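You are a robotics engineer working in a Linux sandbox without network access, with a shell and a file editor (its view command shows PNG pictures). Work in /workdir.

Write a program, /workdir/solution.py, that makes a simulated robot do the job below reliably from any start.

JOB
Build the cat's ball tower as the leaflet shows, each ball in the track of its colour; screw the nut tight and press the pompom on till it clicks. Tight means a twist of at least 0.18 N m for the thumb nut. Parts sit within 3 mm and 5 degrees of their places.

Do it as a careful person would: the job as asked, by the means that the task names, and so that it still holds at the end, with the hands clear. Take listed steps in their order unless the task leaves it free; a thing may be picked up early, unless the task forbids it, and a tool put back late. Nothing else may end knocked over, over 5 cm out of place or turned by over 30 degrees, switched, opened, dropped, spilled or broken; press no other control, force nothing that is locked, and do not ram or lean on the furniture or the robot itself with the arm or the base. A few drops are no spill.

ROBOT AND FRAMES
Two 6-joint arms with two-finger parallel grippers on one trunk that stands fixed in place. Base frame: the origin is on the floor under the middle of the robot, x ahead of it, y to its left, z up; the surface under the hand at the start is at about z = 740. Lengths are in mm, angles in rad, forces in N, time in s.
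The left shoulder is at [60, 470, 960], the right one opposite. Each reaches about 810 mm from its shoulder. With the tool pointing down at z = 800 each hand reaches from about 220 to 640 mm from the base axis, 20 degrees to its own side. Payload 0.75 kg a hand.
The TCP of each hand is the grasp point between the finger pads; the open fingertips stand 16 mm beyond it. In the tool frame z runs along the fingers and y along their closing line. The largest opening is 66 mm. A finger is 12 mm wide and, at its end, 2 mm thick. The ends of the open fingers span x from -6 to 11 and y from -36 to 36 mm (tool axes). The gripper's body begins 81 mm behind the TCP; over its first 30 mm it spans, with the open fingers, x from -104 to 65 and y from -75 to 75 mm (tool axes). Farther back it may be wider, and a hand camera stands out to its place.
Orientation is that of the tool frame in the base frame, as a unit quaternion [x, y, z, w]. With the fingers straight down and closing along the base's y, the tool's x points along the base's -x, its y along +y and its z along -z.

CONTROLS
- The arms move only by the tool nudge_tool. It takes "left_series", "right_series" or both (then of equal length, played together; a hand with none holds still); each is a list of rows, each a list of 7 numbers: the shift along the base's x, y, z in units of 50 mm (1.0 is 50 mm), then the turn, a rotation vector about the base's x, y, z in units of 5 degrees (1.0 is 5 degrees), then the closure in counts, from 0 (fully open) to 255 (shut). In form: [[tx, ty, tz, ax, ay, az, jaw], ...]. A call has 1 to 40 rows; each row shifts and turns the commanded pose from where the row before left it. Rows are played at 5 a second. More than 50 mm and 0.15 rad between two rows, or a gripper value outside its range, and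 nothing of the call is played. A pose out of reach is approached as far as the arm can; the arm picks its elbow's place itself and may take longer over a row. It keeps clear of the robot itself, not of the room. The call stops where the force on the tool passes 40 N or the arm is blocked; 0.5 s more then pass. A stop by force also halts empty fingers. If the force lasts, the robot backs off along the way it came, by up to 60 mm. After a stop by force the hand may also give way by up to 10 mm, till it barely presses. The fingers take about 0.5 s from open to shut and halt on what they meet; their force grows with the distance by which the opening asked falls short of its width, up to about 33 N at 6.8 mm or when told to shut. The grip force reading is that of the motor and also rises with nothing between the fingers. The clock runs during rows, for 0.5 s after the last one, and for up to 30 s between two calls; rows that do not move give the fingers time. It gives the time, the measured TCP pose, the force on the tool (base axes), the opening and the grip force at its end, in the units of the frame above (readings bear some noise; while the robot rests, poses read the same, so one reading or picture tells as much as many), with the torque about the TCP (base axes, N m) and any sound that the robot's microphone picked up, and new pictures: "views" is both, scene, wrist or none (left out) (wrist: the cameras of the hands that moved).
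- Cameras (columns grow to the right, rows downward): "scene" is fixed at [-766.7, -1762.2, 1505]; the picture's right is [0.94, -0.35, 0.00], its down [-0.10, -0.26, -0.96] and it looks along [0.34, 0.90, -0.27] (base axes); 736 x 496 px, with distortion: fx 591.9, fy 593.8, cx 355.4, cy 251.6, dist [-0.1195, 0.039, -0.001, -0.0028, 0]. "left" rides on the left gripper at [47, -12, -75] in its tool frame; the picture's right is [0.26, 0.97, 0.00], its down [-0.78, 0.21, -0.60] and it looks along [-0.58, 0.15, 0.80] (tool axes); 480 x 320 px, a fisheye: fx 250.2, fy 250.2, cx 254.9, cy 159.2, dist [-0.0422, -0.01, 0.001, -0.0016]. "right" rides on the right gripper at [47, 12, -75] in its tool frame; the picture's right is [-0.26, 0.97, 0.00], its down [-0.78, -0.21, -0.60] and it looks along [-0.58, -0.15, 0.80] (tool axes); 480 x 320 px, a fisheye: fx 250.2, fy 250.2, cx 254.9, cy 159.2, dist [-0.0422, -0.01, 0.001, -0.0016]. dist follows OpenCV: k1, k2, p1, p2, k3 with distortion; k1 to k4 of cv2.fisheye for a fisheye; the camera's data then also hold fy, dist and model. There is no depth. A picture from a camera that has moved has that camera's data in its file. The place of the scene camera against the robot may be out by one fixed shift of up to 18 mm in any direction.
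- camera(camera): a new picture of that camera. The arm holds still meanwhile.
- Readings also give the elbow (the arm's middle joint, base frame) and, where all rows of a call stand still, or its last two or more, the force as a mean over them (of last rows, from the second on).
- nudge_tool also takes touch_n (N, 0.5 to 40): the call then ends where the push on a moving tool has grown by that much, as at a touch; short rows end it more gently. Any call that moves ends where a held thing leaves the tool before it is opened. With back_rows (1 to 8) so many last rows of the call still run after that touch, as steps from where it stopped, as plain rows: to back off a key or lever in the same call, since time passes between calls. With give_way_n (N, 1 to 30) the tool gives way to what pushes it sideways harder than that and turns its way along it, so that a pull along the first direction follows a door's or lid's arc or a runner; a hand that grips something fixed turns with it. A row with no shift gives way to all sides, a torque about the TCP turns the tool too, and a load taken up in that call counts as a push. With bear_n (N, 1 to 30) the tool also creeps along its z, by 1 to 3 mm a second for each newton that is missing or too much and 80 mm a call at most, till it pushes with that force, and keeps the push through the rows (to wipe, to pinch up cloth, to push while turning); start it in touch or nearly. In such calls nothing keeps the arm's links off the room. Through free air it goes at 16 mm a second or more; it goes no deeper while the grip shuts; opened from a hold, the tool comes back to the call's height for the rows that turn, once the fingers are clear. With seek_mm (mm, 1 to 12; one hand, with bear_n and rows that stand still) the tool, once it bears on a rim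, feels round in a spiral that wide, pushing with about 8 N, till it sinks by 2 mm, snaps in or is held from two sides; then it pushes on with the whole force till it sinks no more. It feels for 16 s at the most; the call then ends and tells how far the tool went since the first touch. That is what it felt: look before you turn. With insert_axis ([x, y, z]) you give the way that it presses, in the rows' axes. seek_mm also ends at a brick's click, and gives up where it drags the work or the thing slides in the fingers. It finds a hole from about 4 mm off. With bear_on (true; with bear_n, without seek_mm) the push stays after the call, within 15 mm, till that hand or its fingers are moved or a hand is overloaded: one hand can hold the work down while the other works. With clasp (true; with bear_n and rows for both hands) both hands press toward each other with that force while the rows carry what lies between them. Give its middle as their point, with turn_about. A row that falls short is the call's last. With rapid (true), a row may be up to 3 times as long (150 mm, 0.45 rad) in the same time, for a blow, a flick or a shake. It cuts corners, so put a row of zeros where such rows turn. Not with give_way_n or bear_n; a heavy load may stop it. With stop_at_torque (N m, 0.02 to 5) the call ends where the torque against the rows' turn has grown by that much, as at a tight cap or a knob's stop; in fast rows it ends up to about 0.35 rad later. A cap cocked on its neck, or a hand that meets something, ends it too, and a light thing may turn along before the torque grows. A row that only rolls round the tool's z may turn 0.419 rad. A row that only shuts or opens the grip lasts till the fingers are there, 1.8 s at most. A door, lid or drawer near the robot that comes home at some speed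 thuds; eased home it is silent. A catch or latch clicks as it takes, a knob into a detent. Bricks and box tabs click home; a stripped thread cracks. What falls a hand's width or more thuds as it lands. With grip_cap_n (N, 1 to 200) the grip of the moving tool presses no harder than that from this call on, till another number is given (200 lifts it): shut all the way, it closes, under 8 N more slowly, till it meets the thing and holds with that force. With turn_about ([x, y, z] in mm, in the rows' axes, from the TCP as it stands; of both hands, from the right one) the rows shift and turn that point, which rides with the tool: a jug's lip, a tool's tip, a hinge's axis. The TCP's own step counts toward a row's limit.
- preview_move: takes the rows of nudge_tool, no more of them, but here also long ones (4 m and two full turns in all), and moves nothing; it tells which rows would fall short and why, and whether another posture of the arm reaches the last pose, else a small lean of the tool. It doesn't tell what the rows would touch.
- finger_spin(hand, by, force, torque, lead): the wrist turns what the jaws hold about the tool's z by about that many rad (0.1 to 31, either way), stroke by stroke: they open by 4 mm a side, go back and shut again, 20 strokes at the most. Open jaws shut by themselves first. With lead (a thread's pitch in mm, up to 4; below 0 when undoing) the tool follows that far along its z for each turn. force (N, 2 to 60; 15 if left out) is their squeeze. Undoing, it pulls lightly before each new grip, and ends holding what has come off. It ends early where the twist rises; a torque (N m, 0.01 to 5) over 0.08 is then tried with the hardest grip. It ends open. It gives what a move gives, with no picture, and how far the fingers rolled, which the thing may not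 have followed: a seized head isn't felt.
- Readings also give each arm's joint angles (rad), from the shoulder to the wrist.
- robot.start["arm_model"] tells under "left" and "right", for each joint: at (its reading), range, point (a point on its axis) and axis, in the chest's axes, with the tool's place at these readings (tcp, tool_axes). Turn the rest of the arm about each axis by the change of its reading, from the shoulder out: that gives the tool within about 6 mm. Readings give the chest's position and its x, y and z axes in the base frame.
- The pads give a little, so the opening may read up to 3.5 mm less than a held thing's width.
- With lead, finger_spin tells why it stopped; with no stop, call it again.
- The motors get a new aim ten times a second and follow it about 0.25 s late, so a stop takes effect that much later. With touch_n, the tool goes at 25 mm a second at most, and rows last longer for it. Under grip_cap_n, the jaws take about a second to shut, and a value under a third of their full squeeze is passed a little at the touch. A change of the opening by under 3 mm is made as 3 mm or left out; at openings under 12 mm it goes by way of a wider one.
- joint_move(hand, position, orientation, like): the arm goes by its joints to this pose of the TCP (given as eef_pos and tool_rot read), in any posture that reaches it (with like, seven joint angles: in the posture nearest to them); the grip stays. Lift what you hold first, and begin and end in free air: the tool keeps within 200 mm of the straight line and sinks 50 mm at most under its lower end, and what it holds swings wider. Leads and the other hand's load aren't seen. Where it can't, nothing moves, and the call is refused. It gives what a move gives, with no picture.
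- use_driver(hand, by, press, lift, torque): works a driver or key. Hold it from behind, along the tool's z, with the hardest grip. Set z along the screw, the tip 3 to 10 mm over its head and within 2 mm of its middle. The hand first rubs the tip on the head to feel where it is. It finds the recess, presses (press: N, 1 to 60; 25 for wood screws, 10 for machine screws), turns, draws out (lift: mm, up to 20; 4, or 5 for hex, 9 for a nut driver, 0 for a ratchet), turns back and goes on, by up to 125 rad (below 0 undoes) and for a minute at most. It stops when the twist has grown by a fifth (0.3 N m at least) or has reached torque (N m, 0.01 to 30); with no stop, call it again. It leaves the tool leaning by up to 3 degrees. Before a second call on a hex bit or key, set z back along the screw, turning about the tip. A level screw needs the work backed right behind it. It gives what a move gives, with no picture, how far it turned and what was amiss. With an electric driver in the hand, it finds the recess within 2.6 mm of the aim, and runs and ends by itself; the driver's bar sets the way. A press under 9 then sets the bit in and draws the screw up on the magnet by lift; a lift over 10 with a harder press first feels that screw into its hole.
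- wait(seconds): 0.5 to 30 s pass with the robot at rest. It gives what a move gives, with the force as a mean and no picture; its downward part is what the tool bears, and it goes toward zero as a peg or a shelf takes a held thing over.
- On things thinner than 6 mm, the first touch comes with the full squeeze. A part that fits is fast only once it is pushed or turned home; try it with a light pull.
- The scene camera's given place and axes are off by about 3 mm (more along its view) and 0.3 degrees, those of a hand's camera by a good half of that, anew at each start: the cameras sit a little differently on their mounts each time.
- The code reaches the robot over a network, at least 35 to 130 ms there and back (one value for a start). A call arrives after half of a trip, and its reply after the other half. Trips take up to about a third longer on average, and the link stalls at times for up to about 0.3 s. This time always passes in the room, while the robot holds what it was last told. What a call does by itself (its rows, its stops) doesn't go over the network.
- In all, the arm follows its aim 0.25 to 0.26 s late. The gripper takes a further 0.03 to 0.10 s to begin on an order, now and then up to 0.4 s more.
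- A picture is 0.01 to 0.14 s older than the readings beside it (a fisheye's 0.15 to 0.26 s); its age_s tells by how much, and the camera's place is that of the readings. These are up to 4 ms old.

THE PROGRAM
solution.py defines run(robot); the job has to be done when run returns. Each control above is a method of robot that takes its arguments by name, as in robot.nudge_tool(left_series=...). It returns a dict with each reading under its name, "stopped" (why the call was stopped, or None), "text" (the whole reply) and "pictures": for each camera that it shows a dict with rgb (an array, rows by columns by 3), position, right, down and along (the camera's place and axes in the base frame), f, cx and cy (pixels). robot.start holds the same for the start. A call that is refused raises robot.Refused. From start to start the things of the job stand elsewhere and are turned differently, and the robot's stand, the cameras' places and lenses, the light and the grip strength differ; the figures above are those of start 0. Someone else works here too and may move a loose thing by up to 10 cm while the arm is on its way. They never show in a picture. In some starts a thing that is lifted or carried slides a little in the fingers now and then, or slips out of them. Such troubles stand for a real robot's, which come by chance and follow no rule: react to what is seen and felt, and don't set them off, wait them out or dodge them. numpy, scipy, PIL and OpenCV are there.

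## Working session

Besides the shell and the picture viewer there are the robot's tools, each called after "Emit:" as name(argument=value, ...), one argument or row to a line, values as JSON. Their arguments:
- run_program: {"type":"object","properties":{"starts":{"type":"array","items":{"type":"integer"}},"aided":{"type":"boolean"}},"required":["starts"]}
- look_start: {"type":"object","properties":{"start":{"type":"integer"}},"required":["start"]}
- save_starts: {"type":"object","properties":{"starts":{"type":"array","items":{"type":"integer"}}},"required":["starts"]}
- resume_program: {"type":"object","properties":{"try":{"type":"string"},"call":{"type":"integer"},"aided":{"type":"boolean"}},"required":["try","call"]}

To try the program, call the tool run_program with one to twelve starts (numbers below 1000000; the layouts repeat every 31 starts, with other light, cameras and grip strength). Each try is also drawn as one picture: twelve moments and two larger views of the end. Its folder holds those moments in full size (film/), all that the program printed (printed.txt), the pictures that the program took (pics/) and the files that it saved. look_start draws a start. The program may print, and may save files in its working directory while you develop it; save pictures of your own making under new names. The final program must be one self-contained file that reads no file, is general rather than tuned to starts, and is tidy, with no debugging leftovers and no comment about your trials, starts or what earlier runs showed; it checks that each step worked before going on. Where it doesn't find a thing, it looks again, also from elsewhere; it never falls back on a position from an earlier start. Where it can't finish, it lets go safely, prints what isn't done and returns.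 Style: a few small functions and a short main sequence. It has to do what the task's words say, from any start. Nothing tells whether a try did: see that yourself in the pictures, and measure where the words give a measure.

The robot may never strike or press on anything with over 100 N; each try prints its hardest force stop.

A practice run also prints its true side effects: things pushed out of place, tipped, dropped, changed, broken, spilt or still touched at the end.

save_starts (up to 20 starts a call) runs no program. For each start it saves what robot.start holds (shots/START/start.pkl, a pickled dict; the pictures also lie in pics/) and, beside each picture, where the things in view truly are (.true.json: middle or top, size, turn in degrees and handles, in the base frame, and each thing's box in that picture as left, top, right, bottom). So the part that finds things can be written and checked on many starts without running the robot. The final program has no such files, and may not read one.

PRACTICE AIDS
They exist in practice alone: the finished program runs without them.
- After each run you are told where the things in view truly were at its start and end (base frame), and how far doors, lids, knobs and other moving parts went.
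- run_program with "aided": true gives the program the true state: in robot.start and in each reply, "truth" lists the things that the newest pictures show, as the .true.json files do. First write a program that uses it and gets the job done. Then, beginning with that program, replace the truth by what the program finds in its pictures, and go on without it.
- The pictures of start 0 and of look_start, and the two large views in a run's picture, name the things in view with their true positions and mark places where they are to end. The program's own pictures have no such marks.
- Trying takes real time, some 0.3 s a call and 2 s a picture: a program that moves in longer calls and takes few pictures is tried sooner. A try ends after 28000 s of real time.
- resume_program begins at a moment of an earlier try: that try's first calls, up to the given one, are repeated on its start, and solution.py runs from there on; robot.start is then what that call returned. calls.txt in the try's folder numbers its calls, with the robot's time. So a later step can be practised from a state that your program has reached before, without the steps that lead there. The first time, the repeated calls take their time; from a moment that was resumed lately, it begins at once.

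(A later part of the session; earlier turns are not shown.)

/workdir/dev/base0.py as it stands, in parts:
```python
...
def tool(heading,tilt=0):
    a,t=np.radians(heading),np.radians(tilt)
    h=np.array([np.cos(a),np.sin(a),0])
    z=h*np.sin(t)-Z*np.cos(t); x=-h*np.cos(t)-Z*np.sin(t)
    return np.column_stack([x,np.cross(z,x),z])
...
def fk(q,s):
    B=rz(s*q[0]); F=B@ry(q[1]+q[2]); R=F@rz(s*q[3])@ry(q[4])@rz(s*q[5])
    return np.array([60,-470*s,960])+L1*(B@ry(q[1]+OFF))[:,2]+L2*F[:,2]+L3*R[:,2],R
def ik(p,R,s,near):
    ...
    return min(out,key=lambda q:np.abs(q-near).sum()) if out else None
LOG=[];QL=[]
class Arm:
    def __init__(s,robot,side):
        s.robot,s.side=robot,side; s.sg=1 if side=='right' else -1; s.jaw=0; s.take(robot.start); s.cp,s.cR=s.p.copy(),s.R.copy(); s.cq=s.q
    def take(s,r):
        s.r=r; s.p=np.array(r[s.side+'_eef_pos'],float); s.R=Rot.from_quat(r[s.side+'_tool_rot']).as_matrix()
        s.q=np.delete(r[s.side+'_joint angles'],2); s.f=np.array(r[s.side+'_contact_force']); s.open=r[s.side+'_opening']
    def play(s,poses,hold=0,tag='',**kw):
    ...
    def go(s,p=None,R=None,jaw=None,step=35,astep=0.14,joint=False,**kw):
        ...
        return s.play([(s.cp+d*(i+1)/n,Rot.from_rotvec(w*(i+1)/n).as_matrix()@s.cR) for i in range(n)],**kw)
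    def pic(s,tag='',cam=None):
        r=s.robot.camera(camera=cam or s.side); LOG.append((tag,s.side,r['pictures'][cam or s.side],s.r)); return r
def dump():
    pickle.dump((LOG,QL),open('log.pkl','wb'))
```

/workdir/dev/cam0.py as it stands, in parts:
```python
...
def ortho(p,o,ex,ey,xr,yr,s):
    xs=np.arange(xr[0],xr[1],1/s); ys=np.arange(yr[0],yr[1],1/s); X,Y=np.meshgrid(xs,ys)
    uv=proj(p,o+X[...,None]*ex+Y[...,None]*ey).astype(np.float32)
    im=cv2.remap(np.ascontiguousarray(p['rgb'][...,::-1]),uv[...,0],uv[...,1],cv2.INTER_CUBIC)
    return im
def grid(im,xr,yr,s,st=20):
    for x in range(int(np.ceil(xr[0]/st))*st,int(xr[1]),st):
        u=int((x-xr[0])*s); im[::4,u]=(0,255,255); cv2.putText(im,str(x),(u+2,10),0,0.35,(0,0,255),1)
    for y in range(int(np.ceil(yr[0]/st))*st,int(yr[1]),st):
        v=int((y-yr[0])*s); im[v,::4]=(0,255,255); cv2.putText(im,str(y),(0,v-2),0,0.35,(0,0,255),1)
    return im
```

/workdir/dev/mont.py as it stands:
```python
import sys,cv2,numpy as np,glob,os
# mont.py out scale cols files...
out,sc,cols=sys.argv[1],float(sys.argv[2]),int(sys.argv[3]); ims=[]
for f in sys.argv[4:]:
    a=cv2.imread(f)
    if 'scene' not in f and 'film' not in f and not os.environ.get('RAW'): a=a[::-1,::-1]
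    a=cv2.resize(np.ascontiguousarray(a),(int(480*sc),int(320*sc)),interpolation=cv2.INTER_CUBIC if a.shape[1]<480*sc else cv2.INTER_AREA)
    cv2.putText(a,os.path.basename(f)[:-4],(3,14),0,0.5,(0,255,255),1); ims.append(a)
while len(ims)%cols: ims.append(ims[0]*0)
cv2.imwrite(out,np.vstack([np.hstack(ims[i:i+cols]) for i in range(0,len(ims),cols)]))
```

View /workdir/tmp/a.png

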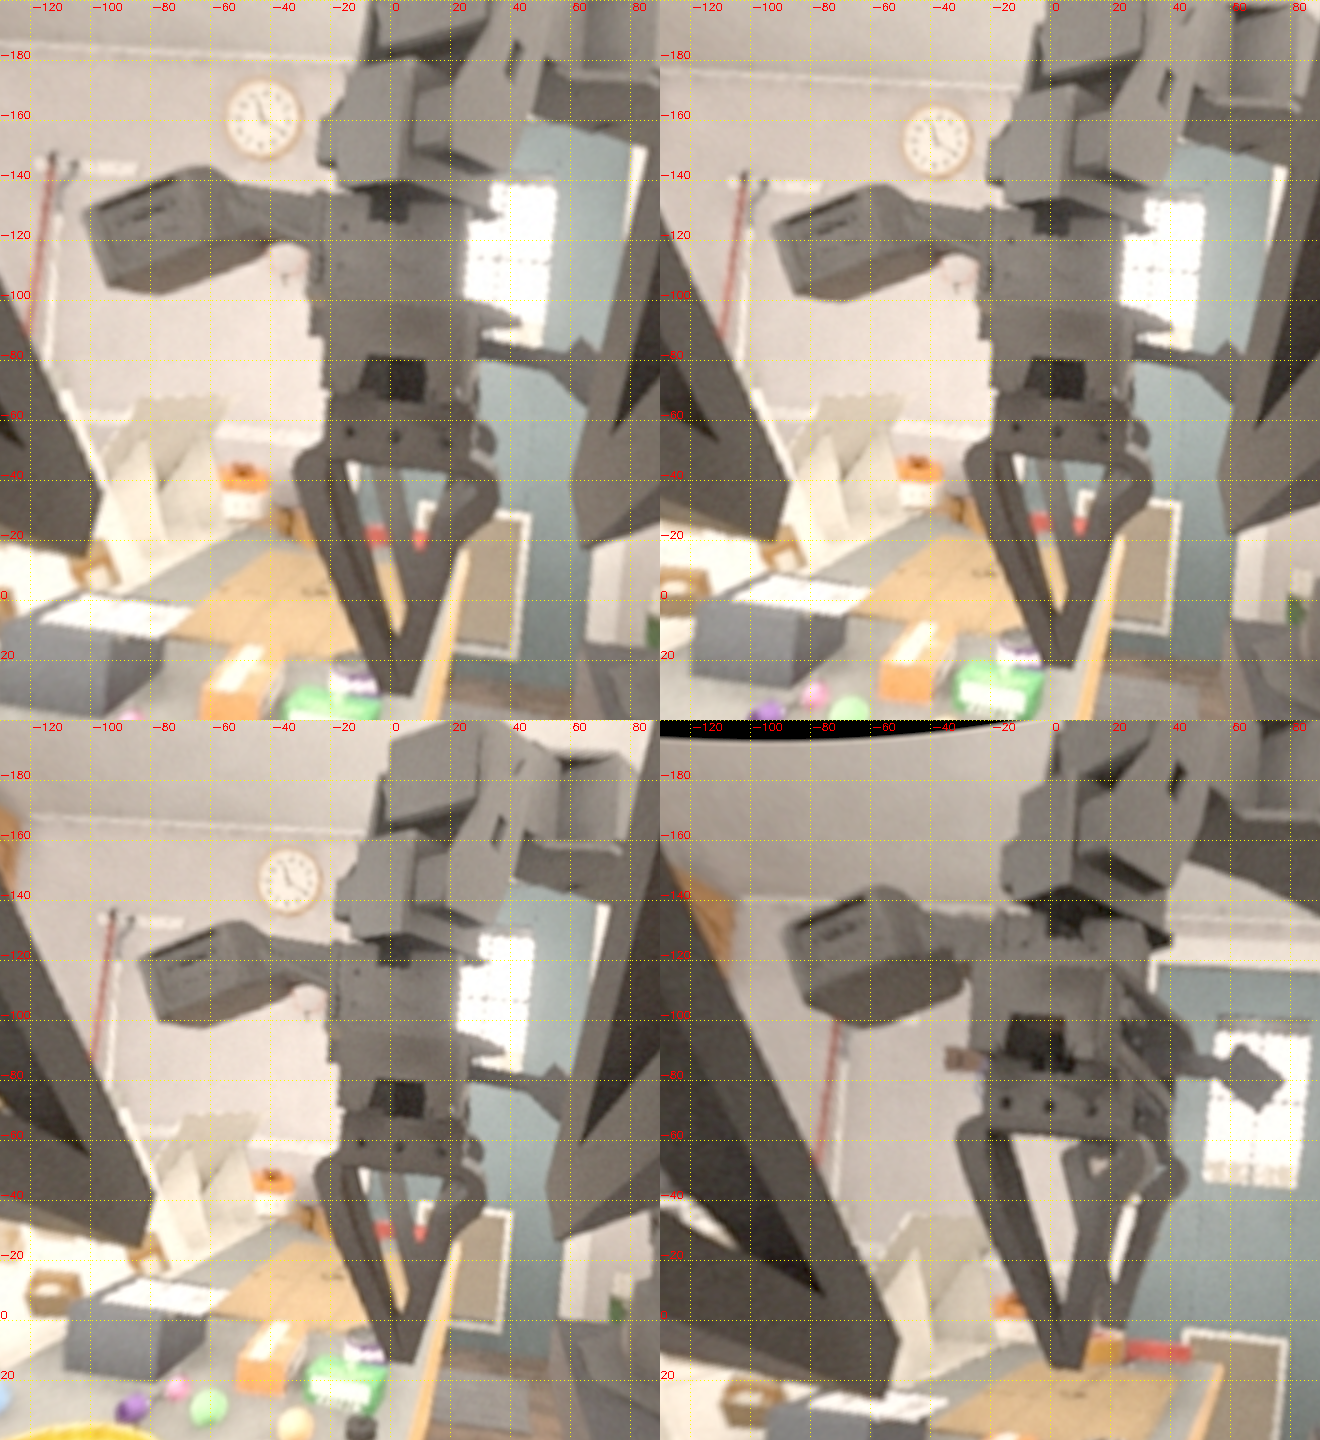

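```bash
cd /workdir
cat > tmp/g.py <<'EOF'
import sys; sys.path.insert(0,'dev')
from cam0 import *
LOG,QL=pickle.load(open('runs/005_start7/log.pkl','rb'))
D={t:(p,r) for t,s,p,r in LOG}
X,Y,Z=np.eye(3)
out=[]
p,r=D['orange']; xr=yr=(-80,80)
out.append(grid(ortho(p,np.array([408,-219,760.]),-Y,-X,xr,yr,4),xr,yr,4,10))
p,r=D['rod1']; xr,yr=(-40,40),(-15,65)
h=np.array([538,-33,961.])-p['position']; h[2]=0; h/=np.linalg.norm(h)
out.append(grid(ortho(p,np.array([538,-33,961.]),np.cross(h,Z),-Z,xr,yr,8),xr,yr,8,10))
p,r=D['nut']; xr=yr=(-40,40)
out.append(grid(ortho(p,np.array([368,-459,754.]),-Y,-X,xr,yr,8),xr,yr,8,10))
p,r=D['pom']; xr=yr=(-53.33,53.33)
out.append(grid(ortho(p,np.array([555,-505,752.]),-Y,-X,xr,yr,6),xr,yr,6,10)[:640,:640])
cv2.imwrite('tmp/a.png',np.vstack([np.hstack(out[:2]),np.hstack(out[2:])]))
for t,s,cq,q,cp,cR,pp,R,f in QL:
    if t=='fr': print(cp-[500,-300,880],(pp-cp).round(1),((q-cq)*1000).round(),f)
EOF
python3 tmp/g.py | awk 'NR%2==0' | head -26
```

```text
[6. 0. 0.] [-1.1  3.3 -3.6] [   3.   64. -101.   14.  142.   -4.] [-3.  -0.4 -0.3]
[12.  0.  0.] [-0.6  4.5 -0.4] [   4.   57. -105.   12.  144.   -3.] [-3.2 -2.  -0.6]
[18.  0.  0.] [-0.3  3.1  0.5] [   2.   56. -106.   11.  146.   -6.] [-3.4 -0.4 -0.5]
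[12.  0.  0.] [ 3.4  3.  -2.1] [  -1.   75. -127.   12.  154.  -10.] [ 2.2  1.5 -0.5]
[6. 0. 0.] [ 1.7  1.7 -9. ] [  -2.   85. -119.   14.  149.  -11.] [ 4.5  2.4 -0.9]
[0. 0. 0.] [ 2.1  1.7 -9.4] [  -3.   85. -118.   15.  147.  -12.] [ 2.7  1.5 -1.3]
[-6.  0.  0.] [ 2.6  2.1 -9.5] [  -3.   88. -119.   16.  147.  -12.] [ 3.1  1.6 -1.1]
[-12.   0.   0.] [ 2.9  2.1 -8.3] [  -3.   85. -117.   17.  146.  -14.] [ 4.   1.1 -0.6]
[-18.   0.   0.] [ 2.1  2.7 -7.2] [  -2.   82. -114.   17.  147.  -13.] [ 3.   1.  -0.2]
[-12.   0.   0.] [-1.4  4.3 -4.2] [  4.  64. -98.  16. 139.  -5.] [-1.8 -0.1 -0.7]
[-6.  0.  0.] [-0.3  4.2  0.3] [   4.   57. -100.   15.  140.   -6.] [-3.1 -0.7  0.2]
[0. 0. 0.] [ 0.3  4.7 -0.2] [   4.   59. -106.   14.  144.   -5.] [-3.4 -1.  -0.1]
[0. 6. 0.] [0.6 0.9 0.8] [  -4.   56. -103.   16.  145.  -15.] [-2.1 -0.9  0.1]
[ 0. 12.  0.] [ 0.9  1.5 -0.6] [  -5.   58. -105.   19.  143.  -15.] [-3.  -1.9  0.4]
[ 0. 18.  0.] [1.  2.1 0. ] [  -3.   58. -106.   22.  141.  -15.] [-2.9 -2.3  0.1]
[ 0. 12.  0.] [ 2.8  4.6 -0.1] [  -2.   65. -117.   19.  146.  -10.] [0.5 1.2 0.3]
[0. 6. 0.] [ 2.3  4.7 -2.7] [   1.   72. -119.   16.  148.   -7.] [2.4 1.2 0.9]
[0. 0. 0.] [ 1.5  5.  -5.8] [   4.   78. -120.   14.  149.   -5.] [ 2.2  0.9 -1. ]
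[ 0. -6.  0.] [ 1.9  4.  -7.4] [   3.   83. -121.   12.  151.   -4.] [ 3.5  1.5 -0.5]
[  0. -12.   0.] [ 1.1  5.1 -8.2] [   7.   84. -117.   11.  148.   -2.] [ 3.4  1.5 -1. ]
[  0. -18.   0.] [ 1.7  5.2 -9.2] [   6.   86. -119.    8.  147.    1.] [ 5.   1.6 -1.5]
[  0. -12.   0.] [ 0.4  2.6 -8.8] [   2.   79. -108.   11.  143.   -7.] [2.  1.8 0.1]
[ 0. -6.  0.] [-0.9  2.  -7.4] [  -1.   73. -103.   14.  142.   -9.] [-0.7 -0.3 -1.1]
[0. 0. 0.] [ 0.   1.4 -4.6] [  -3.   66. -102.   17.  140.  -12.] [-2.2 -1.2 -0.2]
[0. 0. 6.] [-1.1  2.  -8.8] [  -2.   75. -101.   17.  139.  -10.] [-1.1 -0.7 -1.2]
[ 0.  0. 12.] [ -1.5   1.7 -12. ] [  -2.   82. -102.   17.  139.   -9.] [ 0.1 -0.5 -1.8]
```

View /workdir/tmp/a.png

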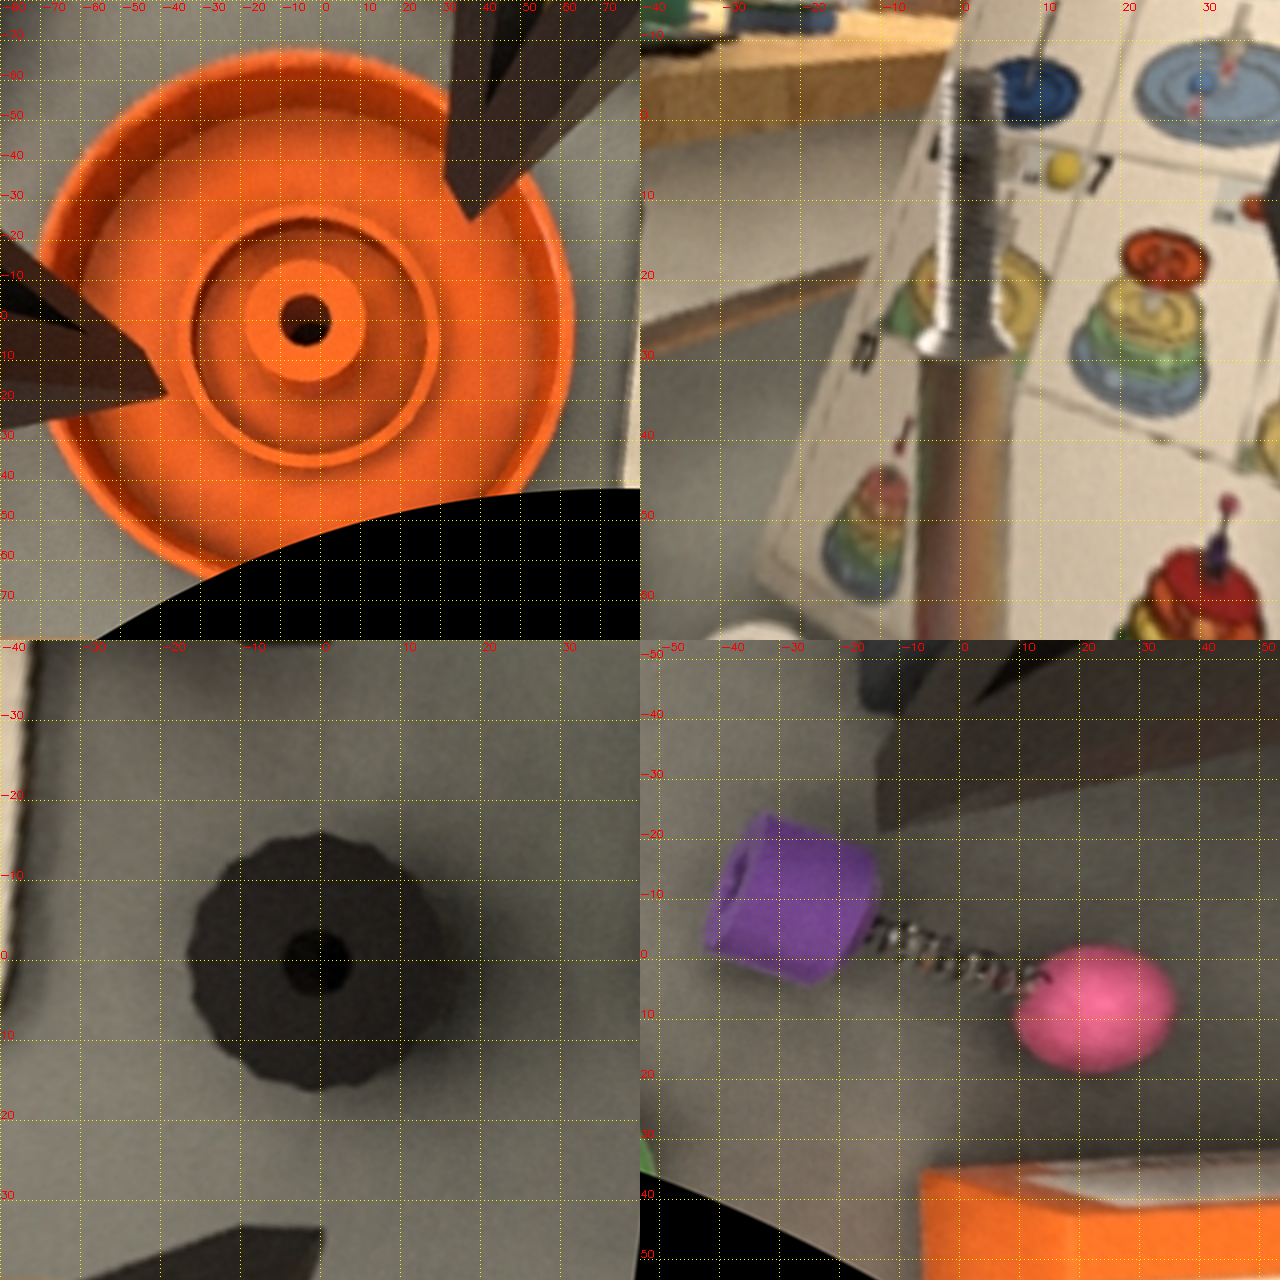

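```bash
cd /workdir; cat > tmp/k.py <<'EOF'
exec(open('dev/base0.py').read())
def lean(az,t): return tool(az+180,-t)
for s,b in ((-1,(488,-33)),(-1,(538,-33)),(-1,(538,-83)),(-1,(438,-32)),(1,(488,-83)),(1,(538,-33)),(1,(438,-32))):
    a0=np.degrees(np.arctan2(b[1]+470*s,b[0]-60))
    for d in (10,25):
        print(s,b,'delta',d,end=': ')
        for z in (1000,880,772):
            R=lean(a0+d,45); q=ik(np.array([*b,z])-10*R[:,2],R,s,np.zeros(6))
            print(None if q is None else np.degrees(q).round(),end=' ')
        print()
EOF
python3 tmp/k.py
```

```text
-1 (488, -33) delta 10: [  52.   34.   62.  -14.   41. -160.] [  52.   41.   73.  -23.   24. -150.] [  52.   52.   74.  -44.   13. -128.] 
-1 (488, -33) delta 25: [  56.   38.   55.  -29.   51. -137.] [  56.   44.   68.  -40.   35. -122.] [  56.   55.   69.  -55.   27. -104.] 
-1 (538, -33) delta 10: [  49.   43.   45.  -12.   48. -163.] [  49.   48.   60.  -18.   30. -155.] [  49.   58.   61.  -29.   19. -143.] 
-1 (538, -33) delta 25: [  53.   49.   34.  -25.   59. -143.] [  53.   51.   52.  -34.   41. -129.] [  53.   62.   54.  -44.   32. -117.] 
-1 (538, -83) delta 10: None [  52.   59.   38.  -14.   40. -160.] [  52.   68.   40.  -19.   29. -155.] 
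-1 (538, -83) delta 25: None [  55.   67.   21.  -27.   54. -141.] None 
-1 (438, -32) delta 10: [  56.   27.   74.  -16.   37. -158.] [  56.   35.   84.  -29.   19. -143.] [  56.   47.   85.  -68.   10. -103.] 
-1 (438, -32) delta 25: [  60.   30.   68.  -31.   46. -133.] [  60.   37.   79.  -46.   32. -115.] [ 60.  49.  80. -66.  24. -92.] 
1 (488, -83) delta 10: [ 39.  17.  89.  18.  31. 155.] [ 39.  26.  99.  43.  14. 129.] [ 39.  40. 100. 114.  10.  56.] 
1 (488, -83) delta 25: [ 34.  20.  85.  36.  41. 127.] [ 34.  29.  95.  56.  28. 103.] [34. 42. 96. 85. 23. 71.] 
1 (538, -33) delta 10: [ 39.  31.  67.  15.  39. 159.] [ 39.  38.  78.  25.  22. 147.] [ 39.  50.  79.  52.  12. 119.] 
1 (538, -33) delta 25: [ 35.  34.  61.  30.  49. 135.] [ 35.  41.  72.  42.  34. 119.] [ 35.  52.  74.  59.  26. 100.] 
1 (438, -32) delta 10: [ 46.  17.  89.  18.  31. 155.] [ 46.  27.  98.  42.  14. 129.] [ 46.  40.  99. 113.  10.  57.] 
1 (438, -32) delta 25: [ 41.  20.  84.  36.  42. 127.] [ 41.  29.  94.  55.  28. 103.] [41. 42. 95. 84. 23. 72.] 
```

```bash
cd /workdir; cat dev/base0.py > solution.py; cat >> solution.py <<'EOF'
def lean(az,t): return tool(az+180,-t)
def plane(a,p): return np.degrees(np.arctan2(p[1]+470*a.sg,p[0]-60))
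def run(robot):
    rng=np.random.default_rng(0)
    L,R=Arm(robot,'left'),Arm(robot,'right')
    T={}
    for t in robot.start['truth']: T.setdefault(t['name'],[]).append(np.array(t['centre']))
    base=T['tower base'][0]
    L.go([330,330,1020],tool(-20),joint=True); R.go([330,-330,1020],tool(20),joint=True)
    for a,names in ((L,['green track','tower roof']),(R,['yellow track','orange track'])):
        home=a.cp.copy()
        a.go(home,lean(plane(a,home)+50,10),joint=True)
        for n in names:
            c=T[n][0]
            for z,d,t in ((1000,25,45),(930,25,45),(860,35,45),(860,70,45),(900,70,20),(1000,35,45)):
                p=np.array([c[0],c[1],z]); a.go(p,lean(plane(a,p)+d,t),joint=True,hold=2); a.pic(n)
        for off,z,d in ((60,1000,15),(45,990,15),(20,990,15),(0,990,15),(0,990,30),(45,990,30),(120,1000,30)):
            az=np.radians(plane(a,base)+d); p=np.array([base[0]-off*np.cos(az),base[1]-off*np.sin(az),z])
            a.go(p,lean(np.degrees(az),48),hold=2); a.pic('base')
        p0,R0=a.cp.copy(),a.cR.copy(); q0=a.cq.copy()
        for k in range(30):
            q=q0+rng.uniform(-1,1,6)*[0.02,0.03,0.03,0.06,0.03,0.04]
            a.go(*fk(q,a.sg),tag='fr')
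        r=robot.wait(seconds=2); print(r[a.side+'_eef_pos'],a.p)
        r=a.jm(p0,R0); print(r['text'])
        a.go(home,lean(plane(a,home)+50,10),joint=True)
    r=R.play([(R.cp+[45*i,0,0],R.cR) for i in range(1,12)]); print(r['text'])
    dump()
EOF
```

```text
(no output)
```

Emit:
run_program(
  starts=[7,15,30],
  aided=true,
)

```text
start 7: the program crashed; ended at 87 s after 72 calls; force stops 0; side effects: none; picture: runs/006_start7/film.png
truly, at the start (base frame, mm): tower base middle [538.0, -33.0, 850.0], turned -90.0 degrees; blue ball middle [712.0, -398.0, 756.0], turned -57.0 degrees; tower spacer middle [403.0, 332.0, 751.0], turned -86.0 degrees; green track middle [550.0, 262.0, 750.0], turned -90.0 degrees; green ball middle [516.0, -440.0, 756.0], turned 85.0 degrees; tower spacer middle [395.0, 253.0, 751.0], turned -135.0 degrees; yellow track middle [575.0, -308.0, 750.0], turned -90.0 degrees; yellow ball middle [382.0, -332.0, 762.0], turned 177.0 degrees; tower spacer middle [376.0, -99.0, 751.0], turned 87.0 degrees; orange track middle [408.0, -219.0, 750.0], turned -87.0 degrees; orange ball middle [426.0, -430.0, 756.0], turned 137.0 degrees; tower spacer middle [622.0, 120.0, 751.0], turned -98.0 degrees; tower roof middle [410.0, 127.0, 749.0], turned -90.0 degrees; thumb nut middle [368.0, -459.0, 747.0], turned -2.0 degrees; pompom teaser middle [575.0, -449.0, 752.0], turned -109.0 degrees; ball stand middle [411.0, -365.0, 744.0], turned -94.0 degrees
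truly, at the end (base frame, mm): tower base middle [538.0, -33.0, 850.0], turned -90.0 degrees; blue ball middle [712.0, -398.0, 756.0], turned -57.0 degrees; tower spacer middle [403.0, 332.0, 751.0], turned -86.0 degrees; green track middle [550.0, 262.0, 750.0], turned -90.0 degrees; green ball middle [516.0, -440.0, 756.0], turned 85.0 degrees; tower spacer middle [395.0, 253.0, 751.0], turned -135.0 degrees; yellow track middle [575.0, -308.0, 750.0], turned -90.0 degrees; yellow ball middle [382.0, -332.0, 762.0], turned 177.0 degrees; tower spacer middle [376.0, -99.0, 751.0], turned 87.0 degrees; orange track middle [408.0, -219.0, 750.0], turned -87.0 degrees; orange ball middle [426.0, -430.0, 756.0], turned 137.0 degrees; tower spacer middle [622.0, 120.0, 751.0], turned -98.0 degrees; tower roof middle [410.0, 127.0, 749.0], turned -90.0 degrees; thumb nut middle [368.0, -459.0, 747.0], turned -2.0 degrees; pompom teaser middle [575.0, -449.0, 752.0], turned -109.0 degrees; ball stand middle [411.0, -365.0, 744.0], turned -94.0 degrees
55] dq [  4.  16. -19.  27.  48. -35.] open 66.1 
fr l 76.0 cmd [437.   12.6 994.6] err [-0.8 -2.2 -4.8] f [ 0.5 -1.1 -0.4] q [ 1.082  0.508  1.299 -0.822  0.916 -2.009] dq [  6.  27. -38.  20.  41. -16.] open 66.1 
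fr l 76.7 cmd [421.4   7.1 994.1] err [  0.7  -2.6 -10. ] f [ 1.5 -3.4  0.5] q [ 1.11   0.506  1.314 -0.824  0.925 -2.012] dq [  6.  38. -42.  14.  43. -23.] open 66.1 
fr l 77.5 cmd [422.2   5.5 991.4] err [ -0.2  -1.5 -14.4] f [ 2.4 -4.2 -0.2] q [ 1.094  0.506  1.319 -0.766  0.897 -1.998] dq [  6.  43. -39.  12.  50. -23.] open 66.1 
fr l 78.2 cmd [ 419.9   -6.  1021. ] err [ -2.8   0.6 -22.4] f [ 0.9 -0.1  0.5] q [ 1.115  0.492  1.288 -0.784  0.911 -1.979] dq [  6.  42. -20.  27.  44. -29.] open 66.1 
fr l 79.0 cmd [ 419.5   -1.9 1003. ] err [-2.5 -1.  -5. ] f [-1.1  1.1 -0.7] q [ 1.114  0.492  1.285 -0.773  0.927 -1.974] dq [  8.  21. -33.  23.  47. -29.] open 66.1 
fr l 79.8 cmd [ 412.7   -1.  1001. ] err [ 1.6 -0.5 -7.9] f [ 1.4 -2.9  0. ] q [ 1.114  0.492  1.293 -0.757  0.929 -2.004] dq [  2.  33. -41.  17.  47. -21.] open 66.1 
fr l 80.6 cmd [423.5  -5.5 992.7] err [-3.3  3.8 -2.6] f [-1.3  3.3  0. ] q [ 1.098  0.499  1.288 -0.737  0.908 -1.951] dq [  8.   7. -15.  10.  52. -23.] open 66.1 
fr l 81.3 cmd [ 432.3    1.  1013.8] err [ -2.6   2.2 -19.6] f [ 0.8 -2.4 -1.2] q [ 1.079  0.496  1.285 -0.74   0.897 -1.963] dq [  5.  37. -20.  27.  49. -25.] open 66.1 
fr l 82.1 cmd [ 417.6   -0.7 1010.4] err [ -0.9  -2.5 -14.3] f [ 1.8 -3.3 -0.6] q [ 1.117  0.487  1.314 -0.81   0.899 -1.99 ] dq [  5.  42. -38.  28.  45. -30.] open 66.1 
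fr l 82.8 cmd [424.3   1.4 979.9] err [-1.2  0.9  3.9] f [0.5 0.6 1.3] q [ 1.1    0.503  1.318 -0.794  0.892 -1.95 ] dq [  6.   7. -29.  14.  44. -24.] open 66.1 
fr l 83.6 cmd [410.1 -10.  998. ] err [ -1.1   2.9 -18.6] f [-0.1  0.  -0.6] q [ 1.112  0.503  1.306 -0.709  0.894 -2.004] dq [  3.  35. -15.  17.  44. -24.] open 66.1 
fr l 84.3 cmd [409.    0.4 978.2] err [-0.8 -0.1 -1.9] f [ 0.7 -1.4  0.9] q [ 1.112  0.503  1.311 -0.712  0.927 -1.96 ] dq [  3.  17. -30.  18.  40. -25.] open 66.1 
[408.1, 1.0, 975.1] [408.2   0.3 976.3]
Traceback (most recent call last):
  File "solution.py", line 84, in run
    r=a.jm(p0,R0); print(r['text'])
      ^^^^
AttributeError: 'Arm' object has no attribute 'jm'

start 15: the program crashed; ended at 93 s after 72 calls; force stops 0; side effects: none; picture: runs/006_start15/film.png
truly, at the start (base frame, mm): tower base middle [488.0, -32.0, 850.0], turned -90.0 degrees; blue ball middle [305.0, -461.0, 756.0], turned -77.0 degrees; tower spacer middle [308.0, 310.0, 751.0], turned 39.0 degrees; green track middle [499.0, 270.0, 750.0], turned -90.0 degrees; green ball middle [518.0, -182.0, 756.0], turned 58.0 degrees; tower spacer middle [357.0, 246.0, 751.0], turned 92.0 degrees; yellow track middle [525.0, -307.0, 750.0], turned -90.0 degrees; yellow ball middle [386.0, -371.0, 760.0], turned -157.0 degrees; tower spacer middle [447.0, 126.0, 751.0], turned -99.0 degrees; orange track middle [369.0, -213.0, 750.0], turned -91.0 degrees; orange ball middle [408.0, -453.0, 756.0], turned 24.0 degrees; tower spacer middle [501.0, 137.0, 751.0], turned -84.0 degrees; tower roof middle [346.0, 147.0, 749.0], turned -89.0 degrees; thumb nut middle [468.0, -454.0, 747.0], turned -154.0 degrees; pompom teaser middle [692.0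, -364.0, 752.0], turned -44.0 degrees; ball stand middle [358.0, -368.0, 744.0], turned -90.0 degrees
truly, at the end (base frame, mm): tower base middle [488.0, -32.0, 850.0], turned -90.0 degrees; blue ball middle [305.0, -461.0, 756.0], turned -77.0 degrees; tower spacer middle [308.0, 310.0, 751.0], turned 39.0 degrees; green track middle [499.0, 270.0, 750.0], turned -90.0 degrees; green ball middle [518.0, -182.0, 756.0], turned 58.0 degrees; tower spacer middle [357.0, 246.0, 751.0], turned 92.0 degrees; yellow track middle [525.0, -307.0, 750.0], turned -90.0 degrees; yellow ball middle [386.0, -371.0, 760.0], turned -157.0 degrees; tower spacer middle [447.0, 126.0, 751.0], turned -99.0 degrees; orange track middle [369.0, -213.0, 750.0], turned -91.0 degrees; orange ball middle [408.0, -453.0, 756.0], turned 24.0 degrees; tower spacer middle [501.0, 137.0, 751.0], turned -84.0 degrees; tower roof middle [346.0, 147.0, 749.0], turned -89.0 degrees; thumb nut middle [468.0, -454.0, 747.0], turned -154.0 degrees; pompom teaser middle [692.0, -364.0, 752.0], turned -44.0 degrees; ball stand middle [358.0, -368.0, 744.0], turned -90.0 degrees
dq [  8.  11. -16.  25.  49. -25.] open 66.0 
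fr l 80.8 cmd [389.   18.  995.3] err [-1.2 -0.7 -6.1] f [ 0.9 -1.6  0. ] q [ 1.155  0.394  1.485 -0.862  0.883 -1.932] dq [  4.  23. -29.  30.  39. -22.] open 66.0 
fr l 81.7 cmd [373.9  14.5 994.5] err [ -0.6  -0.6 -11.2] f [ 1.3 -3.5 -1.1] q [ 1.185  0.393  1.503 -0.866  0.894 -1.932] dq [  5.  35. -30.  21.  43. -26.] open 66.0 
fr l 82.5 cmd [374.1  13.2 991.3] err [ -1.5  -0.5 -11.4] f [ 1.  -2.  -0.3] q [ 1.173  0.387  1.506 -0.813  0.866 -1.916] dq [ 10.  34. -29.  15.  50. -24.] open 66.0 
fr l 83.4 cmd [ 371.9    0.9 1020.3] err [ -1.8   1.8 -18. ] f [ 0.7 -0.1 -1.8] q [ 1.189  0.375  1.468 -0.831  0.88  -1.899] dq [  4.  35. -16.  30.  44. -32.] open 66.0 
fr l 84.2 cmd [ 371.9    5.4 1003.2] err [-2.1 -1.  -1.2] f [ 0.9 -0.6 -0.2] q [ 1.189  0.375  1.466 -0.826  0.888 -1.888] dq [  7.  15. -28.  20.  38. -27.] open 66.0 
fr l 85.0 cmd [ 365.4    7.3 1001. ] err [ 1.   0.4 -6.3] f [ 1.7 -2.4  0.4] q [ 1.189  0.375  1.478 -0.801  0.894 -1.925] dq [  1.  26. -32.  23.  43. -25.] open 66.0 
fr l 86.0 cmd [375.2   1.5 993.3] err [-2.5  2.8 -2. ] f [-0.9  2.   0.7] q [ 1.171  0.391  1.459 -0.773  0.874 -1.876] dq [  6.  10. -21.  23.  49. -31.] open 66.0 
fr l 86.8 cmd [ 383.8    6.9 1013.1] err [ -2.6   1.2 -16.5] f [ 2.1 -1.4 -0.5] q [ 1.157  0.386  1.459 -0.789  0.867 -1.876] dq [  7.  37. -23.  28.  50. -21.] open 66.0 
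fr l 87.7 cmd [ 369.6    6.9 1009.7] err [ -1.2  -1.8 -12.1] f [ 1.2 -3.1 -0.3] q [ 1.192  0.37   1.496 -0.853  0.864 -1.904] dq [  5.  36. -33.  35.  41. -27.] open 66.0 
fr l 88.5 cmd [376.    8.4 980.9] err [-1.1  1.5  3.1] f [-0.1  1.2  0. ] q [ 1.175  0.391  1.497 -0.84   0.862 -1.869] dq [  6.   6. -27.  18.  45. -27.] open 66.0 
fr l 89.3 cmd [362.1  -1.3 997.8] err [ -1.1   2.5 -15.3] f [-0.1 -0.9 -1.1] q [ 1.189  0.391  1.48  -0.761  0.864 -1.915] dq [  5.  34. -18.  15.  44. -18.] open 66.0 
fr l 90.1 cmd [361.9   9.5 979.2] err [-0.9  0.1 -0.6] f [ 0.3 -1.1  0.2] q [ 1.189  0.391  1.489 -0.761  0.897 -1.88 ] dq [  5.  15. -28.  19.  41. -28.] open 66.0 
[360.6, 10.2, 977.8] [361.    9.6 978.6]
Traceback (most recent call last):
  File "solution.py", line 84, in run
    r=a.jm(p0,R0); print(r['text'])
      ^^^^
AttributeError: 'Arm' object has no attribute 'jm'

start 30: the program crashed; ended at 90 s after 72 calls; force stops 0; side effects: none; picture: runs/006_start30/film.png
truly, at the start (base frame, mm): tower base middle [488.0, -33.0, 850.0], turned -90.0 degrees; blue ball middle [424.0, -469.0, 756.0], turned -179.0 degrees; tower spacer middle [329.0, 341.0, 751.0], turned 149.0 degrees; green track middle [500.0, 262.0, 750.0], turned -90.0 degrees; green ball middle [339.0, -287.0, 756.0], turned 177.0 degrees; tower spacer middle [316.0, 256.0, 751.0], turned -65.0 degrees; yellow track middle [525.0, -308.0, 750.0], turned -90.0 degrees; yellow ball middle [573.0, -451.0, 756.0], turned 143.0 degrees; tower spacer middle [480.0, 129.0, 751.0], turned -104.0 degrees; orange track middle [372.0, -208.0, 750.0], turned -90.0 degrees; orange ball middle [333.0, -452.0, 756.0], turned 95.0 degrees; tower spacer middle [573.0, 122.0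, 751.0], turned -77.0 degrees; tower roof middle [344.0, 134.0, 749.0], turned -92.0 degrees; thumb nut middle [491.0, -445.0, 747.0], turned -134.0 degrees; pompom teaser middle [723.0, -340.0, 752.0], turned -160.0 degrees; ball stand middle [358.0, -368.0, 744.0], turned -90.0 degrees
truly, at the end (base frame, mm): tower base middle [488.0, -33.0, 850.0], turned -90.0 degrees; blue ball middle [424.0, -469.0, 756.0], turned -179.0 degrees; tower spacer middle [329.0, 341.0, 751.0], turned 149.0 degrees; green track middle [500.0, 262.0, 750.0], turned -90.0 degrees; green ball middle [339.0, -287.0, 756.0], turned 177.0 degrees; tower spacer middle [316.0, 256.0, 751.0], turned -65.0 degrees; yellow track middle [525.0, -308.0, 750.0], turned -90.0 degrees; yellow ball middle [573.0, -451.0, 756.0], turned 143.0 degrees; tower spacer middle [480.0, 129.0, 751.0], turned -104.0 degrees; orange track middle [372.0, -208.0, 750.0], turned -90.0 degrees; orange ball middle [333.0, -452.0, 756.0], turned 95.0 degrees; tower spacer middle [573.0, 122.0, 751.0], turned -77.0 degrees; tower roof middle [344.0, 134.0, 749.0], turned -92.0 degrees; thumb nut middle [491.0, -445.0, 747.0], turned -134.0 degrees; pompom teaser middle [723.0, -340.0, 752.0], turned -160.0 degrees; ball stand middle [358.0, -368.0, 744.0], turned -90.0 degrees
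 dq [ -4.  11. -16.  42.  41. -49.] open 66.1 
fr l 78.0 cmd [389.1  17.1 995.3] err [ 0.4  0.1 -5.5] f [ 0.6 -2.4  0.3] q [ 1.15   0.396  1.475 -0.846  0.885 -1.962] dq [ -1.  23. -35.  45.  41. -50.] open 66.1 
fr l 78.8 cmd [373.9  13.6 994.5] err [  0.9  -1.  -10.3] f [ 0.8 -3.4 -0.8] q [ 1.18   0.394  1.491 -0.848  0.894 -1.951] dq [ -0.  34. -38.  38.  42. -43.] open 66.1 
fr l 79.7 cmd [374.1  12.3 991.3] err [  0.4  -0.2 -10.5] f [ 0.4 -3.  -0.5] q [ 1.166  0.391  1.492 -0.791  0.869 -1.944] dq [  3.  36. -39.  36.  52. -50.] open 66.1 
fr l 80.5 cmd [ 372.     0.  1020.4] err [ -0.5   1.3 -18.7] f [-0.1 -0.7 -1.3] q [ 1.185  0.384  1.452 -0.813  0.881 -1.918] dq [ -0.  41. -29.  47.  45. -49.] open 66.1 
fr l 81.3 cmd [ 371.9    4.5 1003.2] err [-0.3 -1.9 -1. ] f [ 0.5 -1.5  0.9] q [ 1.185  0.382  1.45  -0.812  0.892 -1.909] dq [  3.  19. -41.  33.  42. -46.] open 66.1 
fr l 82.1 cmd [ 365.4    6.4 1001. ] err [ 2.7 -1.1 -5.3] f [ 1.5 -2.5 -0.3] q [ 1.185  0.382  1.461 -0.785  0.897 -1.944] dq [ -3.  31. -45.  38.  45. -42.] open 66.1 
fr l 82.9 cmd [375.2   0.6 993.3] err [-1.8  2.9 -2.6] f [-0.9  3.5 -0.4] q [ 1.169  0.396  1.449 -0.759  0.878 -1.894] dq [  3.  12. -27.  36.  52. -47.] open 66.1 
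fr l 83.7 cmd [ 383.8    6.1 1013.2] err [ -1.8   0.7 -20.3] f [ 1.1 -0.3 -1.4] q [ 1.152  0.396  1.445 -0.766  0.871 -1.902] dq [  2.  45. -33.  50.  53. -45.] open 66.1 
fr l 84.5 cmd [ 369.6    6.  1009.7] err [ -0.7  -1.9 -11.8] f [ 1.6 -3.8 -0.2] q [ 1.19   0.374  1.487 -0.843  0.867 -1.916] dq [  3.  37. -38.  44.  43. -37.] open 66.1 
fr l 85.3 cmd [376.    7.5 980.9] err [-1.1  1.2  3.3] f [-0.5 -0.6  0.9] q [ 1.173  0.393  1.489 -0.822  0.866 -1.888] dq [  4.   5. -31.  35.  49. -44.] open 66.1 
fr l 86.1 cmd [362.1  -2.2 997.8] err [ -0.1   3.1 -16.1] f [ 0.8 -0.9 -0.8] q [ 1.183  0.394  1.473 -0.744  0.866 -1.939] dq [ -2.  34. -21.  31.  46. -40.] open 66.1 
fr l 86.9 cmd [361.9   8.6 979.2] err [ 1.  -0.8  1.1] f [ 0.1 -1.1  0.7] q [ 1.185  0.394  1.473 -0.747  0.901 -1.894] dq [  0.  16. -40.  32.  44. -41.] open 66.1 
[362.9, 8.4, 979.8] [362.9   7.8 980.3]
Traceback (most recent call last):
  File "solution.py", line 84, in run
    r=a.jm(p0,R0); print(r['text'])
      ^^^^
AttributeError: 'Arm' object has no attribute 'jm'
```

```bash
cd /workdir
ls runs/006_start7/pics/*.png | sed 's#.*/##' | tr '\n' ' '; P=runs/006_start7/pics; RAW=1 python3 dev/mont.py tmp/a.png 1 3 $(ls $P/*left.png | sed -n '3,5p;14,19p')
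python3 - <<'EOF'
s=open('dev/base0.py').read()
s=s.replace("LOG=[];QL=[]","LOG=[];QL=[]\n_f=open('out.txt','w')\ndef print(*a): _f.write(' '.join(map(str,a))+'\\n'); _f.flush()")
s=s.replace("    def pic(s,","""    def jm(s,p,R,**kw):
        r=s.robot.joint_move(hand=s.side,position=[float(v) for v in p],orientation=[float(v) for v in Rot.from_matrix(R).as_quat()],**kw)
        s.take(r); s.cp,s.cR=np.array(p,float),R; s.cq=ik(s.cp,s.cR,s.sg,s.q)
        print('jm',s.side,'t',r['time_s'],'err',(s.p-p).round(1),'dq',((s.q-s.cq)*1000).round(),r['stopped'])
        return r
    def pic(s,""")
old=open('dev/base0.py').read()
open('dev/base0.py','w').write(s)
b=open('solution.py').read()[len(old):]
b=b.replace("L.go([330,330,1020],tool(-20),joint=True); R.go([330,-330,1020],tool(20),joint=True)","L.jm([330,330,1020],tool(-20)); R.jm([330,-330,1020],tool(20)); L.go(); R.go()")
b=b.replace("print(r['text'])\n        a.go(home","print(r['text']); a.go(); a.go(a.cp+[0,0,5])\n        a.go(home")
open('solution.py','w').write(s+b)
EOF
```

```text
000_left.png 000_right.png 000_scene.png 007_left.png 009_left.png 012_left.png 014_left.png 017_left.png 019_left.png 022_left.png 024_left.png 027_left.png 029_left.png 032_left.png 034_left.png 037_left.png 039_left.png 041_left.png 043_left.png 046_left.png 048_left.png 050_left.png 
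```

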